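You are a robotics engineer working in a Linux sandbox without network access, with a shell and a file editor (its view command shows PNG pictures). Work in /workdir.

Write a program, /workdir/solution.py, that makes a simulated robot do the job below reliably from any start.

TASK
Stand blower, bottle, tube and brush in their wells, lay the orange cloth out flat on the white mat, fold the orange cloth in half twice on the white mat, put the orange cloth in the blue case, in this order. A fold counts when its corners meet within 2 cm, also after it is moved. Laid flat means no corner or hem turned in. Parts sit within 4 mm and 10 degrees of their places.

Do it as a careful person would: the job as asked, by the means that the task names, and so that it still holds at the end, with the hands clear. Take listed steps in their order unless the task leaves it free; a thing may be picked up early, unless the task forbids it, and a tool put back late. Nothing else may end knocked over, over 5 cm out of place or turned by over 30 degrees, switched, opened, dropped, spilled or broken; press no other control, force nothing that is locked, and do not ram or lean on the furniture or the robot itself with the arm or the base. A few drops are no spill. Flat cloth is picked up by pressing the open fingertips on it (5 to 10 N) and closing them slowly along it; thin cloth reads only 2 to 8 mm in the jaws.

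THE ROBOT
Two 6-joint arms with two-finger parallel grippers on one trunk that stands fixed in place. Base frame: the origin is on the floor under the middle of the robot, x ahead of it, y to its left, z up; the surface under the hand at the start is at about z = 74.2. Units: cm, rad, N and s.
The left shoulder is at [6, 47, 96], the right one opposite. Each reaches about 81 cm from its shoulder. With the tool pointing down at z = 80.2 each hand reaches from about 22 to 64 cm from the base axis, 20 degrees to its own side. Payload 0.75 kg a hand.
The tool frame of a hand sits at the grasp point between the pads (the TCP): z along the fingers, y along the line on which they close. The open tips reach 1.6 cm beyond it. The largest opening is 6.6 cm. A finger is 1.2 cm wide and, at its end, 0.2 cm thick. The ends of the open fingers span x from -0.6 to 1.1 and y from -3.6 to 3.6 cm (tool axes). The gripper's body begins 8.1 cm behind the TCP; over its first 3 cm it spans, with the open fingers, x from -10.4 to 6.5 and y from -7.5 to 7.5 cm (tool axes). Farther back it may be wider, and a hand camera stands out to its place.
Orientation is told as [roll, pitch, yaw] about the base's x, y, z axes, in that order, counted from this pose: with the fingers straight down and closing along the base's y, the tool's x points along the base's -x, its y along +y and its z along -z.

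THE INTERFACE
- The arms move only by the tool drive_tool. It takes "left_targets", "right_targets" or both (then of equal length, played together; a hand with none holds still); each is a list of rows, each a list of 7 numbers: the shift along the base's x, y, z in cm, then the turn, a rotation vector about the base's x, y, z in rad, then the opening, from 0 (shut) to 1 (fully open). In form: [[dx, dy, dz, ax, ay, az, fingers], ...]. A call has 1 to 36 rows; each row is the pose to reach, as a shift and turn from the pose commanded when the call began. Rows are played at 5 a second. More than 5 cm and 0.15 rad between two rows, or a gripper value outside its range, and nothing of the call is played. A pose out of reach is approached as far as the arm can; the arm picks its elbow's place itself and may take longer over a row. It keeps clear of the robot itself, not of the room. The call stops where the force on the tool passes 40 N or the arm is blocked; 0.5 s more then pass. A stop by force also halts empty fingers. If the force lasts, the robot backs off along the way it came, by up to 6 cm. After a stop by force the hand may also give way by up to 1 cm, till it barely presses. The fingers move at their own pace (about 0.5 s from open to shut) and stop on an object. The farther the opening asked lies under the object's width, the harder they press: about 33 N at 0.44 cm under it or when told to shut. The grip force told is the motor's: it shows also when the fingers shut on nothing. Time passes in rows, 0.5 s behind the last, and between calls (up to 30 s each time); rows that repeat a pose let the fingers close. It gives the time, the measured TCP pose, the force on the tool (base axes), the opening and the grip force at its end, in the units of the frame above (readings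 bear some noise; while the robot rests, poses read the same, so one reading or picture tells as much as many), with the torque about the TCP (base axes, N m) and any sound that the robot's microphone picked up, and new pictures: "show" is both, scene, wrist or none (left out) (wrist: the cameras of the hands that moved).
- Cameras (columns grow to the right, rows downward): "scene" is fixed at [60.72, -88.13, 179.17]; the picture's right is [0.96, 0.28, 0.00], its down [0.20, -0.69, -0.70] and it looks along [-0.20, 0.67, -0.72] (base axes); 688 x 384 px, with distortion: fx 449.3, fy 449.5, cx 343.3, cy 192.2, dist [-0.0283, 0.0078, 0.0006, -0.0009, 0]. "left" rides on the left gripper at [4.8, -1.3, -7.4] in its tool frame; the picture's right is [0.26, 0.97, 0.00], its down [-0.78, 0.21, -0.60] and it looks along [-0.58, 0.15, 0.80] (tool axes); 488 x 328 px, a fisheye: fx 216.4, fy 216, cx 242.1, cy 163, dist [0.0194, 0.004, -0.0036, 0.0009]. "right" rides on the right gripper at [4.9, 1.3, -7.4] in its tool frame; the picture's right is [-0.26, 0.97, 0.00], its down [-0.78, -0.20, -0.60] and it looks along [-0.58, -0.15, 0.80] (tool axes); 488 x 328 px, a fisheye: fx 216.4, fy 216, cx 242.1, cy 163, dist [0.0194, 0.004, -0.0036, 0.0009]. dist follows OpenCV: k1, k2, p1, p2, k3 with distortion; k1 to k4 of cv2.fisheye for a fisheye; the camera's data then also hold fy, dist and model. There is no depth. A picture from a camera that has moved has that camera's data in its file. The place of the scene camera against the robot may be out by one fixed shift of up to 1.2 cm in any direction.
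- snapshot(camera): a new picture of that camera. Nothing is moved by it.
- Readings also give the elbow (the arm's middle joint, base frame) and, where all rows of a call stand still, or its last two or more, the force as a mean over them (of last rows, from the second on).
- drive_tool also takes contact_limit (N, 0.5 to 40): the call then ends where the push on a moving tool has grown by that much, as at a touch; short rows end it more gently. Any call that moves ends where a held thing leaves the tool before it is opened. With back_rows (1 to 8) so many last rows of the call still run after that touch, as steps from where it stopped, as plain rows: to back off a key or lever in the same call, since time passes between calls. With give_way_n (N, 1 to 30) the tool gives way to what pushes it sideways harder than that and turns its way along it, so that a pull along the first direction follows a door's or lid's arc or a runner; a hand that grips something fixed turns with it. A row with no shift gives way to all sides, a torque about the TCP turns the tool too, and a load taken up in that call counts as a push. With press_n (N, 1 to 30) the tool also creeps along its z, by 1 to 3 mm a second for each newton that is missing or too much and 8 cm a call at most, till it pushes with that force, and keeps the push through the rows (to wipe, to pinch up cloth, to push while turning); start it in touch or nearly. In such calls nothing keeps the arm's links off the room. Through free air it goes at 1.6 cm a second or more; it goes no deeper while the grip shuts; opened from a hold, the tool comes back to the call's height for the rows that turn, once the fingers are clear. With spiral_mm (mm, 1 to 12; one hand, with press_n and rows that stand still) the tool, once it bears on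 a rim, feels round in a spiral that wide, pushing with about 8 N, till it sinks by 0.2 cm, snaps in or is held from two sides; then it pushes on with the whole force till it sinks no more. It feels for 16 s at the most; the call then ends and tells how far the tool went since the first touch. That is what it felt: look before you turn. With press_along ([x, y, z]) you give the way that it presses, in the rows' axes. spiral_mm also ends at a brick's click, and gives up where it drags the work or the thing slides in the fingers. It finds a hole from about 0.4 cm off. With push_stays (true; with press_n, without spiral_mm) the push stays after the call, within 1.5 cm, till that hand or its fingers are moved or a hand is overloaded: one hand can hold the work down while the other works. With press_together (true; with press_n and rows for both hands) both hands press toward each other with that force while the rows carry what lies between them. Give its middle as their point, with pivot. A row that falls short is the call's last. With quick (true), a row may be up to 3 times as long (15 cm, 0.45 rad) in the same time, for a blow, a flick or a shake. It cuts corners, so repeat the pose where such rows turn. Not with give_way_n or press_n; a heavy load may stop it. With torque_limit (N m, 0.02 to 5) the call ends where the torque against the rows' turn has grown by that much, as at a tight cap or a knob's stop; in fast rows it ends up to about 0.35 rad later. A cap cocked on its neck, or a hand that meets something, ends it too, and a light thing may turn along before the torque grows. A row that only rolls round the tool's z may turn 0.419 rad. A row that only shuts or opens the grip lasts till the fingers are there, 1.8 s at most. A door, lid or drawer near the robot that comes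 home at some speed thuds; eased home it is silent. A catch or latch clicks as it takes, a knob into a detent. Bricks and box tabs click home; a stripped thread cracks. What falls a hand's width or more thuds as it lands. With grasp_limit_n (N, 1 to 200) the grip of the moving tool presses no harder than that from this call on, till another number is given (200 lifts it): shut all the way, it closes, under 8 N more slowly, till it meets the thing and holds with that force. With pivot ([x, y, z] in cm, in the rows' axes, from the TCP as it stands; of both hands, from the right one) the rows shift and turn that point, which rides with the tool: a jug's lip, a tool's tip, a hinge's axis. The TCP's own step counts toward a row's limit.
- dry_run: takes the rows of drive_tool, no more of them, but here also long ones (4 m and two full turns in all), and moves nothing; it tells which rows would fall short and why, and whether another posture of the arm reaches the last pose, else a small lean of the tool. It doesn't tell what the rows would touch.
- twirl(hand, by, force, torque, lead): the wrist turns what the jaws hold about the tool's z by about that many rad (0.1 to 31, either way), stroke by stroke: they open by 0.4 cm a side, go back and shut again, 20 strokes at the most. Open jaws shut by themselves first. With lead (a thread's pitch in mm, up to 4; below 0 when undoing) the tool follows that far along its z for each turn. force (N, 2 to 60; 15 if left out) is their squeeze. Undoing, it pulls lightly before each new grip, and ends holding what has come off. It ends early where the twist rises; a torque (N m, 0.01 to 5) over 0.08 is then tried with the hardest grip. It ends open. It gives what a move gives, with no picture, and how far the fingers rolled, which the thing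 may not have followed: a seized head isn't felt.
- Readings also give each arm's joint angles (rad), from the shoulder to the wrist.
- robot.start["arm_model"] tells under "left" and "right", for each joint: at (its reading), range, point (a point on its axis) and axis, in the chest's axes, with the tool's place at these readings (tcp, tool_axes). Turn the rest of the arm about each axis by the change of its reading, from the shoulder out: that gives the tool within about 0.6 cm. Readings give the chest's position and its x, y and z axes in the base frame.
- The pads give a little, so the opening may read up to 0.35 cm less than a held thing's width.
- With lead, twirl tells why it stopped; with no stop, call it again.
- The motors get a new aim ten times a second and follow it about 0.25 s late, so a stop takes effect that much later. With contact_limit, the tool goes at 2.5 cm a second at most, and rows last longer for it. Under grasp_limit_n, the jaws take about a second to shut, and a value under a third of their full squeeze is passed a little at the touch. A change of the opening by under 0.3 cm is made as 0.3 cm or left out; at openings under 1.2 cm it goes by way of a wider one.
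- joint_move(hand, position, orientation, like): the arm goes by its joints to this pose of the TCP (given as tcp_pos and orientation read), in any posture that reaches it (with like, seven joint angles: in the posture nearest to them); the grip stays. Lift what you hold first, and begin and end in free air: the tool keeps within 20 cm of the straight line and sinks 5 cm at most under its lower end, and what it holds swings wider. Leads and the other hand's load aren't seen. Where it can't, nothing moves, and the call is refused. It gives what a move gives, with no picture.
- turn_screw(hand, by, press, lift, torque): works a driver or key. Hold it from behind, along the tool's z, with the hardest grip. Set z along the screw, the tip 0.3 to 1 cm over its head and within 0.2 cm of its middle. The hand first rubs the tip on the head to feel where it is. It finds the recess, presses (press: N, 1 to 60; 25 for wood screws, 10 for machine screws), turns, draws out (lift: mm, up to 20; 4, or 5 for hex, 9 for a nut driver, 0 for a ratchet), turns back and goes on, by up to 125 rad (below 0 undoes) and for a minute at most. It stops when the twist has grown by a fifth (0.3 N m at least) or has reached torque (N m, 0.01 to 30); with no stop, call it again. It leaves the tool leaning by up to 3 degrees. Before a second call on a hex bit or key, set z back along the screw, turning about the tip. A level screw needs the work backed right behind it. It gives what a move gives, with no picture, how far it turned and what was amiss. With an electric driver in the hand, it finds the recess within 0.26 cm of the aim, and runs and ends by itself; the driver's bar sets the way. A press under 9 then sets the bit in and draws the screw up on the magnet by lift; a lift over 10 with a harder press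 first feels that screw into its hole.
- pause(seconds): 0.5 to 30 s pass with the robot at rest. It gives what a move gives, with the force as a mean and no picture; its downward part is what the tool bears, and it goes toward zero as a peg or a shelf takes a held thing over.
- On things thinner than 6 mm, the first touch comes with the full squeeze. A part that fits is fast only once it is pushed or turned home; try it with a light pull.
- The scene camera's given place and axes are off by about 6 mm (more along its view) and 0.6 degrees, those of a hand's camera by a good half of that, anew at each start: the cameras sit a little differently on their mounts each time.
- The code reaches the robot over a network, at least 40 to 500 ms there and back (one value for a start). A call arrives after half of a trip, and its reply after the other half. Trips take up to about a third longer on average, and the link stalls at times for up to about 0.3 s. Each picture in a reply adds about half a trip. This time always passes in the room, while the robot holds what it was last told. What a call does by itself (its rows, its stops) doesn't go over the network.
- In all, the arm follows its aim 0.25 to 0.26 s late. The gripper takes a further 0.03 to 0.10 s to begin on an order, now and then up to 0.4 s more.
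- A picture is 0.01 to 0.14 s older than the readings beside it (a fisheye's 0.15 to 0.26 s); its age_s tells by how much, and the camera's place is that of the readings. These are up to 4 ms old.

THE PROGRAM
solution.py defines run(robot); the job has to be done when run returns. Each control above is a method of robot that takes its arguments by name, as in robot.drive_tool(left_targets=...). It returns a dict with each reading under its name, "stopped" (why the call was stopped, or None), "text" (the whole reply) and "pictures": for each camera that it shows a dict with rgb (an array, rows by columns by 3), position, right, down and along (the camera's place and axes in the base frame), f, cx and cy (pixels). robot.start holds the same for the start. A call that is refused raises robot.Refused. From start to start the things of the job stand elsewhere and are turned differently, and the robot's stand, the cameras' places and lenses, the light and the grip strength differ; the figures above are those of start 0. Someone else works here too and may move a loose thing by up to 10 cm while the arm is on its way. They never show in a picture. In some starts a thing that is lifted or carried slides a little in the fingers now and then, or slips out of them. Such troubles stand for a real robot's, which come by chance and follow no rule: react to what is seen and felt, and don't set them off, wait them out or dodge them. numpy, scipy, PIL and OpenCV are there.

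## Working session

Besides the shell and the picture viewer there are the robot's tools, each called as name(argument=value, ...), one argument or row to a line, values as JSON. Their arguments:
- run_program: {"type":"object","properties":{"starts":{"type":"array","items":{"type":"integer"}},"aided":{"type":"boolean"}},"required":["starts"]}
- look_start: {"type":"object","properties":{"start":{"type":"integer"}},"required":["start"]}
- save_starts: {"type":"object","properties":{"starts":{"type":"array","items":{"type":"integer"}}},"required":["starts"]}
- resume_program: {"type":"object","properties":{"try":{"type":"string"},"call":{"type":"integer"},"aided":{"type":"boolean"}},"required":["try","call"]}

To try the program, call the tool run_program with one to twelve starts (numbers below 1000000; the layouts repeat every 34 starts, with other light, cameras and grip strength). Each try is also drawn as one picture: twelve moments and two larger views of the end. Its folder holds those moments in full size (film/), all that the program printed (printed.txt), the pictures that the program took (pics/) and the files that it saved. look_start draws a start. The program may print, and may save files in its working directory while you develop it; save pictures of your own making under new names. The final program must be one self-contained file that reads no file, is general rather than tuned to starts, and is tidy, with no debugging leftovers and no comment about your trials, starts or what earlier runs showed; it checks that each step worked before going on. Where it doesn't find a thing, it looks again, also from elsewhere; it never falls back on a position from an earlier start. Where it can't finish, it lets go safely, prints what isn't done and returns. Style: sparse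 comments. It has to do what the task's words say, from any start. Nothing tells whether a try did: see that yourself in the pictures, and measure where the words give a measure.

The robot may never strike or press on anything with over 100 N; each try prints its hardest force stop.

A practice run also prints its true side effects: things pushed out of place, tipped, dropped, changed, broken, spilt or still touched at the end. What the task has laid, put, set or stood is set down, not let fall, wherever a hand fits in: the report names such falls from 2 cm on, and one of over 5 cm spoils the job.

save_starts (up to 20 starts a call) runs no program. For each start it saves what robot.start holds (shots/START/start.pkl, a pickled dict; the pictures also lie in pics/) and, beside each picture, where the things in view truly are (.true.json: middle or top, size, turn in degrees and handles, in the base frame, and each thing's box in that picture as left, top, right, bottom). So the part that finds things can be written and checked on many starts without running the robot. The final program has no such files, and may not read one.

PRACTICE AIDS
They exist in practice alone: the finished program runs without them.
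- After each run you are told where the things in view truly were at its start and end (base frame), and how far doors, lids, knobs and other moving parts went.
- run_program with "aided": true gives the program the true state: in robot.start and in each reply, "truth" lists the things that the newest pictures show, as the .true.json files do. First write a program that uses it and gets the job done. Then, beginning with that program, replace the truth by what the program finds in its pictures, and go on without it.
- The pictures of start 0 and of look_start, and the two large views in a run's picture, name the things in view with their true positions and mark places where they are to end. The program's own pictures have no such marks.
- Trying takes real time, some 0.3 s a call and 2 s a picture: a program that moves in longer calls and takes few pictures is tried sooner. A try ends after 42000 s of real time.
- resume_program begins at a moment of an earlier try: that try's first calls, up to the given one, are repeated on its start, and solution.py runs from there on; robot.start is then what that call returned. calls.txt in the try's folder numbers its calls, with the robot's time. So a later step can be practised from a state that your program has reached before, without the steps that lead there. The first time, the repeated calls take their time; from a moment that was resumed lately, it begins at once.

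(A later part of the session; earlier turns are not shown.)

```bash
cd /workdir && cat src/h_job.py src/z_run.py dev.py full.py cloth.py both.py
```

```text
# ---------------------------------------------------------------- the job

ROUNDS = 45


class Job(Folder):
    def __init__(self, robot):
        super().__init__(robot)
        self.cloth_state = "not laid flat, folded or in the case"

    def pack_items(self):
        self.locate_case()
        for item in self.items:
            self.pack(item)
            log("PACKED", item.name, self.reading["t"])  #D
        self.heap = self.heap[:0]

    def next_step(self, outline, folds, last):
        """What to do with the cloth as it is seen now, and with how many sound folds that leaves it."""
        if folds and outline.is_folded(folds):
            return (self.second_fold, 2) if folds == 1 else (self.stow, 2)
        square = outline.area > 740 and outline.sides().min() > 26 and abs(wrap(outline.yaw() - self.mat.yaw)) < 0.4
        if square and np.abs(self.mat.local(outline.points)).max() < MAT_HALF + 0.3:
            if last != self.smooth:
                return self.smooth, 0
            if outline.is_folded(0):
                return self.first_fold, 1
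        return self.spread_once, 0

    def pack_cloth(self):
        """Where a step has gone wrong it is tried again, or the cloth is spread anew."""
        folds, last, stuck = 0, None, False
        for _ in range(ROUNDS):
            if folds == 2:
                self.park(self.left)
                self.locate_case()
            outline = self.see_cloth(37 - 5 * folds)
            log("   shape", folds, outline.sides(), *outline.dents(), "pairs", pairs(self), "CALL", self.ncalls)  #D
            if folds == 2 and self.in_case(outline) and outline.is_folded(2):
                self.cloth_state = None
                return
            step, after = (self.spread_once, 0) if stuck else self.next_step(outline, folds, last)
            log("STEP", step.__name__)  #D
            folds, stuck = min(folds, after), False
            self.cloth_state = ("not laid flat, folded or in the case", "not folded twice or in the case", "not in the case")[folds]
            try:
                step(outline)
                folds, last = after, step
            except (Lost, OutOfReach) as trouble:
                log("LOST", repr(trouble), traceback.format_exc()[-300:] if isinstance(trouble, OutOfReach) else "")  #D
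                stuck = isinstance(trouble, OutOfReach)
                self.drop_safely()
        raise Trouble("the cloth does not come right")

    def let_go_of_all(self):
        if self.held:
            self.rid_hand()
        self.drop_safely()
        self.park(*self.arms)

    def undone(self):
        missing = [f"the {item.name} is not in its well" for item in self.items if item not in self.packed]
        return missing + [f"the cloth is {self.cloth_state}"] * bool(self.cloth_state)


def run(robot):
    job = Job(robot)
    try:
        job.calibrate()
        job.pack_items()
        job.pack_cloth()
        job.park(*job.arms)
    except Trouble as trouble:
        print(f"Stopped: {trouble}. Not done: {'; '.join(job.undone()) or 'nothing'}.")
        try:
            job.let_go_of_all()
        except Trouble as further:
            print(f"The hands could not be cleared: {further}.")


import pickle, time, os, glob
np.set_printoptions(suppress=True, linewidth=200, precision=2)
def state_of(c):
    d={k:v for k,v in c.__dict__.items() if k not in ('robot','left','right','arms','reading','holder','outline','packed')}; d['npacked']=[i.name for i in c.packed]
    a=[{k:v for k,v in arm.__dict__.items() if k not in ('rig','sightings','finger_edges')} for arm in c.arms]
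    return d,a,{k:v for k,v in c.reading.items() if k!='pictures'}
class U(pickle.Unpickler):
    def find_class(self,m,n):
        return globals()[n] if n in globals() and isinstance(globals()[n],type) else super().find_class(m,n)
def plain(o):
    if isinstance(o,dict): return {k:plain(v) for k,v in o.items()}
    if isinstance(o,(list,tuple)): return type(o)(plain(v) for v in o)
    if type(o).__module__==__name__: return {'__cls':type(o).__name__,**plain(o.__dict__)}
    return o
def unplain(o):
    if isinstance(o,dict):
        d={k:unplain(v) for k,v in o.items()}
        if '__cls' in d:
            x=object.__new__(globals()[d.pop('__cls')]); x.__dict__.update(d); return x
        return d
    if isinstance(o,(list,tuple)): return type(o)(unplain(v) for v in o)
    return o
def dump(o,name): pickle.dump(plain(o),open(name+'.pkl','wb'))
def load(name): return unplain(pickle.load(open(name if name.endswith('.pkl') else name+'.pkl','rb')))
def checkpoint(c,name):
    dump(state_of(c),name); print('CHECKPOINT',name,'t',c.reading['t'],flush=True)
def restore(cls,robot,name):
    d,a,rd=load(name)
    c=object.__new__(cls); c.__dict__.update(d); c.robot=robot
    c.reading={**rd,**(robot.start if robot else {})}
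    c.arms=[]
    for x in a:
        arm=object.__new__(Arm); arm.__dict__.update(x); arm.rig=c; arm.sightings=[]; arm.finger_edges=None; c.arms.append(arm)
    c.arms=tuple(c.arms); c.left,c.right=c.arms
    c.packed=[i for i in c.items if i.name in d.get('npacked',[p.name for p in d.get('packed',[])])]; c.holder=c.outline=None; c.cloth_state='x'
    if len(c.packed)==4: c.heap=c.heap[:0]
    return c
def truth(c,name):
    return next((t for t in c.reading.get('truth',[]) if name in t['name']),None)
def sheet(ims,name,cols=3,scale=1):
    ims=[np.nan_to_num(i).clip(0,255).astype(np.uint8) for i in ims]
    ims=[cv2.cvtColor(i,8) if i.ndim==2 else i for i in ims]
    H=max(i.shape[0] for i in ims); W=max(i.shape[1] for i in ims)
    ims=[cv2.copyMakeBorder(i,0,H-i.shape[0],0,W-i.shape[1],0) for i in ims]
    while len(ims)%cols: ims.append(ims[0]*0)
    im=np.vstack([np.hstack(ims[i:i+cols]) for i in range(0,len(ims),cols)])
    if scale!=1: im=cv2.resize(im,None,fx=scale,fy=scale,interpolation=cv2.INTER_AREA if scale<1 else cv2.INTER_CUBIC)
    cv2.imwrite(name,im[:,:,::-1])
def log(*a):
    print(*[str(x).replace('np.float64','').replace('array','') if not isinstance(x,float) else round(x,2) for x in a],file=open('log.txt','a'),flush=True)
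def ct(c):
    t=truth(c,'cloth')
    return t and f"own {t['own_corners']} open {t['lies_open']} top {t['top_z']}"
class Exp:
    def __init__(s,robot,name):
        s.c=c=restore(Job if 'Job' in globals() else Folder,robot,name); c.__dict__.setdefault('misses',0); s.ims=[]; s.t=time.time()
        for a in c.arms: a.grip=1.0 if a.opening>6.3 else 0.0 if a.opening<1 else a.opening/6.6
    def snap(s,*a,tag=''):
        c=s.c
        for x in a:
            v=c.scene() if x is None else c.look(x); im=v.rgb
            if x is None:
                u=v.project(c.mat.point(0,0,12)).astype(int); x0=int(np.clip(u[0]-122,0,688-244)); y0=int(np.clip(u[1]-82,0,384-164))
                im=cv2.resize(im[y0:y0+164,x0:x0+244],None,fx=2,fy=2,interpolation=cv2.INTER_CUBIC)
            im=im.copy(); cv2.putText(im,f'{len(s.ims)} {tag}',(5,20),0,.6,(255,255,0),2); s.ims.append(im)
        log(len(s.ims)-1,tag,c.reading['t'],round(time.time()-s.t),ct(c),c.left.opening,c.right.opening)
        sheet(s.ims,'sheet.png',4,.8)
        return v
    def own(s): return np.array(truth(s.c,'cloth')['own_corners'])
def pinch(c,goals,width=4.0,force=4,z=MAT_Z,hover=6,rows=6):
    def at(a,h):
        p,R=goals[a]; return at_height(p,z+h)-R@TIP,R
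    c.move({a:[at(a,hover)] for a in goals},{a:width/6.6 for a in goals})
    c.move({a:[at(a,0.8)] for a in goals},step=1.5); c.settle({a:at(a,0.8) for a in goals},.2,1)
    for a in goals:
        for k in range(4):
            z0=a.tip[2]
            r=c.call('drive_tool',**{a.name+'_targets':[[0]*6+[a.grip]]*5},press_n=force,press_along=[0,0,-1])
            log('  pressed',a.tip,r[a.name+'_contact_force'],r['stopped'],r['t'])
            if z0-a.tip[2]<0.08 and k or a.tip[2]<z+.35: break
        r=c.call('drive_tool',**{a.name+'_targets':[[0]*6+[float(g)] for g in np.r_[np.linspace(a.grip,0,rows+1)[1:],0]]},press_n=force,press_along=[0,0,-1])
        a.grip=0; a.play[1:3]=1
        log('  closed',a.tip,r[a.name+'_contact_force'],r['stopped'],a.opening,r['t'],ct(c))
def held(c,x,z,half,turn,y=0):
    # turn: +45deg = far corner bisector, 0 = along x, -45deg = near corner bisector
    return {a:(c.mat.point(x,y+a.side*half,z),(0 if a.side>0 else np.pi)+a.side*turn) for a in c.arms}
def run2(c,*ws,**k): return c.trace({a:[w[a] for w in ws] for a in c.arms},**k)
def forces(c): return c.reading['left_contact_force'],c.reading['right_contact_force']
def lay(e,near=-15.5):
    c=e.c; L,R=c.arms
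    c.move({a:[(a.pose[0]+6*UP,a.pose[1])] for a in c.arms})
    h=min(10,norm(L.tip-R.tip)/2)
    run2(c,held(c,-2,22,h,.2),held(c,0,33,9.5,0))
    run2(c,held(c,0,33,10.7,0),step=.4)
    r=run2(c,held(c,0,33,16,0),contact_limit=5,step=.4)
    d=norm(L.tip-R.tip); log('stretch',r,d,forces(c)); h=d/2-.5
    run2(c,held(c,6,33,h,0)); e.snap(None); log(forces(c))
    r=run2(c,held(c,near+30,30,h,0),held(c,near+27,25.5,h,0),held(c,near+14,13,h,-.2),held(c,near+3,3,h,-.7),held(c,near,.8,h,-.78),step=2)
    log(r,forces(c),L.tip,R.tip); e.snap(None,L,R)
    c.fingers({L:.3,R:.3},3); e.snap(L,R)
    run2(c,held(c,near-3,.8,h+3,-.78),held(c,near-3,8,h+3,-.78),step=1)
    c.move({a:[(c.mat.point(-10,a.side*14,24),attitude(-a.side*.9,-.1))] for a in c.arms},{L:1,R:1}); e.snap(None,L,R)
def reach_pinch(c,a,p,yaw):
    for t in np.arange(0,.9,.1):
        A=attitude(yaw,t)
        if a.inverse(at_height(p,MAT_Z-.5)-A@TIP+1.5*heading(yaw),A) is not None: log('tilt',t); return p,A
def pinch2(c,goals,force=4,z=MAT_Z,rows=7,keep=1.0):
    # goals: arm -> (outer finger point, outward bearing, closing bearing, width)
    def at(a,h):
        p,out,cl,w=goals[a]; return at_height(p-keep*w/2*heading(out),z+h),cl
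    def pose(a,h):
        p,cl=at(a,h); yaw=cl-np.pi/2
        for t in np.arange(0,.9,.05):
            A=attitude(yaw,t); wr=at(a,0)[0]-A@TIP-20*A[:,2]
            if norm(wr-a.shoulder)<EASY_REACH: break
        return p-A@TIP,A
    c.move({a:[pose(a,6)] for a in goals},{a:goals[a][3]/6.6 for a in goals})
    c.move({a:[pose(a,0.8)] for a in goals},step=1.5); c.settle({a:pose(a,0.8) for a in goals},.15,2)
    log(' aim',[a.tip-at(a,.8)[0] for a in goals])
    for k in range(4):
        z0={a:a.tip[2] for a in goals}
        r=c.call('drive_tool',**{a.name+'_targets':[[0]*6+[a.grip]]*5 for a in goals},press_n=force,press_along=[0,0,-1])
        log('  pressed',[a.tip-at(a,0)[0] for a in goals],forces(c),r['stopped'],r['t'])
        if all(z0[a]-a.tip[2]<0.08 and k or a.tip[2]<z+.35 for a in goals): break
    r=c.call('drive_tool',**{a.name+'_targets':[[*map(float,-keep*s*goals[a][3]/2*heading(goals[a][1])),0,0,0,float(a.grip*(1-s))] for s in np.r_[np.linspace(0,1,rows+1)[1:],1]] for a in goals},press_n=force,press_along=[0,0,-1])
    for a in goals: a.grip=0; a.play[1:3]=1
    log('  closed',[a.tip for a in goals],forces(c),r['stopped'],[a.opening for a in goals],r['t'],ct(c))
def overview(e,tag=''):
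    c=e.c
    c.move({a:[(c.mat.point(-10,a.side*15,24),attitude(-a.side*.9,-.1))] for a in c.arms},{a:1 for a in c.arms}); e.snap(None,*c.arms,tag=tag)
def slope(a): return np.degrees(a.pose[1][2,1])
def press(c,arms,rows,force):
    return c.call('drive_tool',**{a.name+'_targets':rows[a] for a in arms},press_n=force,press_along=[0,0,-1])
def pinch3(c,a,p,cl,w,force=4,bias=0,fix=True,rows=7):
    def pose(h):
        A=attitude(cl-np.pi/2); A=rot(A[:,0]*-np.radians(bias))@A; return at_height(p,MAT_Z+h)-A@TIP,A
    c.go(a,pose(4),grip=w/6.6); c.go(a,pose(.8),step=1.5); s=[slope(a)]
    for k in range(4):
        z0=a.tip[2]; press(c,[a],{a:[[0]*6+[a.grip]]*4},force); s.append(slope(a))
        if z0-a.tip[2]<0.08 and k or a.tip[2]<MAT_Z+.35: break
    for k in range(3 if fix else 0):
        if abs(slope(a)-bias)<.25: break
        R=a.pose[1]; turn=R[:,0]*np.radians(slope(a)-bias)*np.sign(-R[2,2]); shift=R@TIP-rot(turn)@R@TIP
        press(c,[a],{a:[[*map(float,shift),*map(float,turn),a.grip]]*3},force); s.append(slope(a))
    o0=np.array(truth(c,'cloth')['own_corners']); t0=c.reading['t']; z=a.tip[2]; f=c.reading[a.name+'_contact_force']; tq=c.reading[a.name+'_torque']
    r=press(c,[a],{a:[[0]*6+[float(a.grip*(1-s))] for s in np.r_[np.linspace(0,1,rows+1)[1:],1]]},force); a.grip=0; a.play[1:3]=1
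    o1=np.array(truth(c,'cloth')['own_corners'])
    log(a.name,'w',w,'F',force,'slopes',np.array(s),round(slope(a),2),'z',round(z,2),f,tq,'OPEN',a.opening,'dt',round(r['t']-t0,1),'moved',((o1-o0)@heading(cl)))
def unpinch(c,a,w,force=3):
    press(c,[a],{a:[[0]*6+[float(w/6.6*s)] for s in np.r_[np.linspace(0,1,5)[1:],1]]},force); a.grip=w/6.6
    c.go(a,(a.pose[0]+4*UP,a.pose[1]))
def tr(c,item,foot):
    t=truth(c,item.name)
    if not t or not hasattr(c,'off'): return ''
    return f"T{(np.array(t['centre'])+c.off-foot-UP*item.top/2)} {t['tilt']}"
import traceback
def record(cls,robot,body):
    c=cls(robot) if isinstance(cls,type) else cls; c0=Rig.look; shots=[]
    def look(self,arm):
        v=c0(self,arm); v.truth=self.reading.get('truth'); v.t=self.reading['t']; shots.append(v); return v
    Rig.look=look
    call0=Rig.call; n=[0]
    def call(self,tool,**k):
        r=call0(self,tool,**k); n[0]+=1
        m=truth(self,'mat')
        if m and self.mat is not None and hasattr(self,'calibrated') and not hasattr(self,'off'): self.off=self.mat.centre-m['top']
        if r.get('stopped') and 'contact_limit' not in k: log('STOP',n[0],r['stopped'])
        return r
    Rig.call=call; Rig.ncalls=n
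    try: body(c)
    except Exception as ex:
        log('FAILED',c.reading['t'],traceback.format_exc()[-600:]); print('FAILED',repr(ex))
    dump(shots,'shots')
def overlay(v,it,f,axis=UP,h=None,size=380):
    R=axes_about(axis); P,O,C=it.outline((v.p-f)@R); P=f+P@R.T; ok,px,n=v.edges(P,O@R.T,C,3); uv=v.project(P)
    m=(uv.max(0)+uv.min(0))/2; h=h or max(25,np.ptp(uv,axis=0).max()*.6); S=size/2/h
    im=cv2.warpAffine(v.rgb,np.array([[S,0,-S*(m[0]-h)],[0,S,-S*(m[1]-h)]],float),(size,size),flags=cv2.INTER_CUBIC)
    for u,o,p in zip(uv,ok,px):
        cv2.circle(im,tuple(map(int,(u-m+h)*S)),1,(0,0,255) if o else (255,0,0),-1)
        if o: cv2.circle(im,tuple(map(int,(p-m+h)*S)),1,(255,255,0),-1)
    return im
NOTES=[]
def note(c,o):
    t=truth(c,'cloth'); own=np.array(t['own_corners'])+getattr(c,'off',0) if t else None
    NOTES.append(dict(views=o.views,centre=o.centre,own=own,t=c.reading['t'],open=t and t['lies_open'],top=t and t['top_z'],mat=c.mat))
    dump(NOTES[-1],'note%02d'%(len(NOTES)-1))
    log('SEEN',len(NOTES)-1,c.reading['t'],'area',round(o.area),o.whole,t and (t['lies_open'],t['top_z']),
        ' '.join(f"{i}:{v.score:.2f}"+('*%d'%norm(own-v.point).argmin() if t and norm(own-v.point).min()<1.2 else '') for i,v in enumerate(o.vertices)))
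def draw_note(n,k=0,size=420,half=27,o=None,label=''):
    o=o or Outline(n['views'],n['centre']); g=Grid(o.centre,half,2*half/size); v=o.views[k]
    im=np.nan_to_num(g.draw(v,v.rgb.astype(np.float32),MAT_Z+.1)).clip(0,255).astype(np.uint8)[::-1,::-1].copy()
    px=lambda p: tuple(int(x) for x in (size-g.cell(p))[::-1])
    for p in o.points[::3]: cv2.circle(im,px(p),0,(0,0,255),-1)
    for i,x in enumerate(o.vertices):
        cv2.putText(im,f'{i}:{x.score:.1f}',tuple(np.add(px(x.point+2.2*x.outward),(-14,4)).tolist()),0,.42,(0,0,160),1)
    if n['own'] is not None:
        for i,p in enumerate(n['own']): cv2.circle(im,px(p),5,(0,255,255),1)
    cv2.putText(im,f"{label} {n['open']}",(4,16),0,.55,(255,0,255),2)
    return im
SNAPS=[]
def snap(c,tag,*arms):
    for x in (None,)+arms:
        v=c.scene() if x is None else c.look(x); im=v.rgb
        if x is None:
            u=v.project(c.mat.point(0,0,8)).astype(int); x0=int(np.clip(u[0]-122,0,688-244)); y0=int(np.clip(u[1]-82,0,384-164))
            im=cv2.resize(im[y0:y0+164,x0:x0+244],None,fx=2,fy=2,interpolation=cv2.INTER_CUBIC)
        im=im.copy(); cv2.putText(im,f'{len(NOTES)} {tag}',(5,20),0,.6,(255,255,0),2); SNAPS.append(im)
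    sheet(SNAPS,"sheet.png",5,.65)
def HOOK(*a): pass
def zoom(c,tag,p,half=60):
    v=c.scene(); u=v.project(p).astype(int); im=cv2.copyMakeBorder(v.rgb,half,half,half,half,0)[u[1]:u[1]+2*half,u[0]:u[0]+2*half]
    im=cv2.resize(im,(328,328),interpolation=cv2.INTER_CUBIC); cv2.putText(im,f'{len(NOTES)} {tag}',(5,20),0,.6,(255,255,0),2); SNAPS.append(im); sheet(SNAPS,"sheet.png",5,.65)
STEP=2.0
def lay_exp(robot,variants,far=1,name='029_start3'):
    e=Exp(robot,f'/workdir/runs/{name}/packed')
    def body(c):
        global STEP
        c.cloth_at=c.mat.point(-2,0)
        for far,kind,how,STEP in variants:
            o=c.see_cloth()
            a,b=[max(o.vertices,key=lambda v:(v.point-o.centre)@[far,s,0]) for s in (1,-1)]
            cg=c.corner_grips
            if kind=='side': c.corner_grips=lambda arm,o,v,t:cg(arm,o,v,np.array([-far,0,0.]))
            plan=c.lay_plan(o,a,b); c.__dict__.pop('corner_grips',0)
            log('lay',far,kind,how,[g.rank for g in plan[0].values()])
            try: c.lay(*plan,True,how)
            except Lost as ex: log('LOST',ex); c.drop_safely()
        c.see_cloth()
    record(e.c,robot,body)
INSET=(2,3)
def pairs(c):
    if not truth(c,'cloth'): return None
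    o=np.array(truth(c,'cloth')['own_corners']); return np.array([norm(o[i]-o[j]) for i,j in ((0,1),(1,2),(2,3),(3,0),(0,2),(1,3))])
def seen(c,h=37):
    o=c.see_cloth(h); log('   sides',o.sides(),*o.dents(),'pairs',pairs(c),ct(c)); return o
def trial(c,arm,point,closing,w,press,rows=6,drift=np.zeros(3),squeeze=200,lift=3,tag='',lean=np.zeros(3),undo=True):
    g=Grip(point,closing,w,drift,lean); assert c.can_take(arm,g)
    c.touch_down({arm:g},press); o0=np.array(truth(c,'cloth')['own_corners']); z=arm.tip[2]; f=arm.force[2]; t0=c.reading['t']
    sh=np.r_[np.linspace(0,1,rows+1)[1:],1]
    st=c.bear_down({arm:[(s*g.drift,(1-s)*arm.grip) for s in sh]},press,grasp_limit_n=squeeze); a=arm.opening
    if a>.3: c.bear_down({arm:[(np.zeros(3),0.)]*4},press)
    b=arm.opening; o1=np.array(truth(c,'cloth')['own_corners']); t1=c.reading['t']
    c.go(arm,(arm.pose[0]+lift*UP,arm.pose[1]),step=1)
    log('TRIAL',tag,'w',w,'F',press,'rows',rows,'z',z,'f',f,'open',a,b,arm.opening,st,'dt',t1-t0,'moved',(o1-o0)@heading(closing))
    snap(c,f'{tag} F{press} w{w} o{arm.opening}',arm)
    if undo:
        c.go(arm,(arm.pose[0]-(lift-.6)*UP,arm.pose[1]),step=1); c.unpinch({arm:g})
    return g
def close(c,arm,p,tag,swings=(0,),h=13):
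    for sw in swings:
        pose=c.viewpoint(arm,p,h,sw,.45,.3)
        if pose is None: continue
        c.rise(arm,82); c.go(arm,pose,grip=1.0,step=3,rest=2); v=c.look(arm); u=v.project(p).astype(int)
        im=cv2.copyMakeBorder(v.rgb,100,100,100,100,0)[u[1]:u[1]+200,u[0]:u[0]+200]; im=cv2.resize(im,(488,488),interpolation=cv2.INTER_CUBIC)
        cv2.putText(im,tag,(5,20),0,.6,(0,0,255),2); SNAPS.append(im); sheet(SNAPS,"sheet.png",5,.65)
def stroke(c,lines,press=2,closing=None,w=0.0,rate=.6):
    grips={}
    for a,(p,q) in lines.items():
        for flip in (0,np.pi):
            g=Grip(p,bearing(q-p)+flip,w)
            if abs(c.twist(a,p,g.closing))<1.9 and c.can_take(a,g): grips[a]=g; break
    log('stroke gap',len(grips)==2 and hands_gap(*[g.pose for g in grips.values()]))
    c.touch_down(grips,press); n=int(max(norm(q-p) for p,q in lines.values())/rate)
    st=c.bear_down({a:[((q-p)*s,a.grip) for s in np.r_[np.linspace(0,1,n+1)[1:],1]] for a,(p,q) in lines.items()},press)
    log(' stroked',st,[(a.tip-lines[a][1],a.force) for a in lines],ct(c))
    c.move({a:[(a.pose[0]+6*UP,a.pose[1])] for a in lines},step=1.5)
def corners_log(c,tag):
    log(tag,ct(c),'pairs',pairs(c),[a.opening for a in c.arms])
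def cc(c):
    t=truth(c,'cloth'); return np.array(t['own_corners'])+getattr(c,'off',0)
def eye(c,arm,p,yaw,dist=9,h=3.5,lean=.75):
    R=attitude(yaw,lean); tip=at_height(p-dist*heading(yaw),MAT_Z+h); pose=(tip-R@TIP,R)
    c.go(arm,(pose[0]+8*UP,R),pose,grip=1.0,step=3)
def edge_trial(c,arm,edge,inward,f,slope,press=5,gap=1.0,lift=7,flip=False,lean=np.zeros(3),squeeze=200):
    w=f+gap; s=-1 if flip else 1
    g=Grip(edge+(f-w/2)*inward,bearing(s*inward),w,w/2*inward,lean,s*slope); assert c.can_take(arm,g)
    o0=cc(c); c.pinch({arm:g},press,squeeze,0.0); o1=cc(c); a=arm.opening; snap(c,f'f{f} s{slope}',arm)
    c.trace({arm:[(arm.tip+lift*UP+.3*lift*inward,g.closing)]},step=1.2,leans={arm:lean}); o2=cc(c)
    log('EDGE',arm.name,'f',f,'slope',slope,'F',press,'open',a,arm.opening,c.reading[arm.name+'_grasp_force'],'\n   z',o2[:,2]-MAT_Z,'moved',(o1-o0)@inward,'from tip',norm(o2-arm.tip),pairs(c)); snap(c,'up',arm)
    c.trace({arm:[(g.point+g.drift+.6*UP,g.closing)]},step=1.2,leans={arm:lean})
    c.release({arm:-(f+1)*inward},{arm:lean}); corners_log(c,'  back')
def prows(c,arm,poses,grips,press=None):
    # rows as relative tool poses from the present one
    p0,R0=arm.pose
    rows=[[*map(float,p-p0),*map(float,rotvec(R@R0.T)),float(g)] for (p,R),g in zip(poses,grips)]
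    k=dict(press_n=press,press_along=[0,0,-1]) if press else {}
    arm.grip=grips[-1]
    return c.call('drive_tool',**{arm.name+'_targets':rows},grasp_limit_n=200,**k)['stopped']
def finger_pose(point,R,sign,w):
    # pose with the finger on the side sign of tool y at point
    return point-R@(TIP+[0,sign*w/2,0]),R
def grip_trial(c,arm,kind,edge,inward,flip,idx,f=4,slope=.05,press=5,lift=7,push=3):
    s=-1 if flip else 1; o0=cc(c); cl=bearing(s*inward); ax=np.cross(inward,UP)
    if kind=='edge':
        w=min(6.6,f+1); g=Grip(edge+(f-w/2)*inward,cl,w,w/2*inward,slope=s*slope); assert c.can_take(arm,g); c.pinch({arm:g},press,200,0.0)
    if kind=='top':
        w=f; g=Grip(edge+(.8+w/2)*inward,cl,w,w/2*inward,slope=s*slope); assert c.can_take(arm,g); c.pinch({arm:g},press,200,0.0); f=f+.8
    if kind=='arc':
        w=f+1; g=Grip(edge+(f-w/2)*inward,cl,w,w/2*inward,slope=s*slope); assert c.can_take(arm,g); c.touch_down({arm:g},press)
        c.bear_down({arm:[(x/2*inward,(w-x)/6.6) for x in (.6,1.2,1.7,1.7)]},press); w-=1.7
        p,R=arm.pose; inner=p+R@(TIP+[0,s*w/2,0]); sh=np.r_[np.linspace(0,1,7)[1:],1]
        prows(c,arm,[finger_pose(inner,rot(-ax*min(.5,x))@R,s,w*(1-x)) for x in sh],list((1-sh)*w/6.6),press)
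    if kind=='scoop':
        w=4.0; R=rot(ax*slope)@attitude(cl-np.pi/2); low=at_height(edge-1.2*inward,MAT_Z)
        c.take_turn(arm); c.go(arm,finger_pose(low+8*UP,R,-s,w),finger_pose(low+.6*UP,R,-s,w),grip=w/6.6); c.land([arm],press)
        log('  landed',arm.pose[0]+arm.pose[1]@(TIP+[0,-s*w/2,0])-low,arm.force)
        c.bear_down({arm:[(x*inward,arm.grip) for x in np.linspace(0,1.2+push,9)[1:]]},press); snap(c,'in',arm); log('  in',cc(c)[idx]-o0[idx])
        p,R=arm.pose; outer=p+R@(TIP+[0,-s*w/2,0]); sh=np.r_[np.linspace(0,1,7)[1:],1]
        prows(c,arm,[finger_pose(outer,rot(-ax*x*.3)@R,-s,w*(1-x)) for x in sh],list((1-sh)*w/6.6),press); f=push
    o1=cc(c); a=arm.opening; snap(c,f'{kind} f{f} s{slope}',arm)
    c.trace({arm:[(arm.tip+lift*UP+.3*lift*inward,cl)]},step=1.2); o2=cc(c)
    log('TRY',kind,arm.name,'f',f,'slope',slope,'F',press,'open',a,arm.opening,c.reading[arm.name+'_grasp_force'],'z',o2[idx,2]-MAT_Z,'moved',(o1-o0)[idx]@inward,'from tip',norm(o2-arm.tip)[idx],'pair',norm(o2[idx[0]]-o2[idx[1]]))
    c.trace({arm:[(at_height(edge+f*inward,MAT_Z+.6),cl)]},step=1.2)
    c.release({arm:-(f+1)*inward}); log('    back',(cc(c)-o0)[idx].ravel())
class Still:
    def moved_in(s,v): return False
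def left_end(c): o=cc(c); return at_height([o[[1,2],0].max()+2,o[[1,2],1].max()],MAT_Z),np.array([0,-1,0.]),True,[1,2]
def right_hem(c): o=cc(c); return at_height([o[[0,3],0].min(),o[[0,3],1].max()+2],MAT_Z),np.array([1,0,0.]),False,[0,3]
def rel(c,tag):
    o=cc(c); m=o.mean(0); p=pairs(c)
    log(tag,'mid',m[:2],' '.join(f'{i}:({a:.1f} {b:.1f} {z:.1f})' for i,(a,b,z) in enumerate(np.c_[(o-m)[:,:2],o[:,2]-MAT_Z])),'pairs',p,[(a.opening,c.reading[a.name+'_grasp_force']) for a in c.arms if a.opening<1.5],'top',truth(c,'cloth')['top_z'])
def big(c,tag,arm):
    im=c.look(arm).rgb[10:260,100:400]; im=cv2.resize(im,None,fx=1.05,fy=1.05,interpolation=cv2.INTER_CUBIC); cv2.putText(im,tag,(5,20),0,.6,(0,0,255),2); SNAPS.append(im); sheet(SNAPS,'sheet.png',5,1)
def snap(c,tag,*arms):
    v=c.scene(); p=cc(c).mean(0) if truth(c,'cloth') else c.mat.centre; t=truth(c,'cloth'); p=np.array(t['centre']) if t else p
    u=v.project(p).astype(int); im=cv2.copyMakeBorder(v.rgb,100,100,100,100,0)[u[1]+40:u[1]+150,u[0]+35:u[0]+165]
    im=cv2.resize(im,(315,262),interpolation=cv2.INTER_CUBIC); cv2.putText(im,f'{len(NOTES)} {tag}',(5,20),0,.6,(255,255,0),2); SNAPS.append(im); sheet(SNAPS,"sheet.png",5,1)
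    for a in arms: big(c,tag,a)
ROUNDS=13
def run(robot):
    def body(c):
        try:
            c.calibrate(); c.calibrated=1; c.pack_items()
            c.park(*c.arms); checkpoint(c,'packed'); log('CALL',c.ncalls)
            c.pack_cloth(); c.park(*c.arms); log('DONE',c.reading['t'],c.ncalls)
        except Trouble as e:
            log('FAILED',traceback.format_exc()[-500:]); print('FAILED',e); c.let_go_of_all()
    record(Job,robot,body)
def run(robot):
    e=Exp(robot,'/workdir/runs/NAME/packed')
    def body(c):
        c.pack_cloth(); c.park(*c.arms); log('DONE',c.reading['t'],c.ncalls)
    record(e.c,robot,body)
from lib import *
import sys
d='runs/'+sys.argv[1] if len(sys.argv)>1 else sorted(glob.glob('runs/*'))[-1]; N=[load(f) for f in sorted(glob.glob(d+'/note??.pkl'))]
parts=[]
if N:
    sheet([draw_note(n,0,316,24,label=str(i)) for i,n in enumerate(N)],'v/c.png',5); parts.append(cv2.imread('v/c.png'))
if os.path.exists(d+'/sheet.png') and len(sys.argv)<3: parts.append(cv2.imread(d+'/sheet.png'))
if parts:
    W=max(p.shape[1] for p in parts)
    cv2.imwrite('v/a.png',np.vstack([cv2.copyMakeBorder(x,0,0,0,W-x.shape[1],0) for x in parts]))
L=open(d+'/log.txt').read(); L=L[max(0,L.find('SEEN 0')):]
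if len(sys.argv)<3: print(d); print(''.join(l[:210].rstrip()+'\n' for l in L.splitlines()))
```

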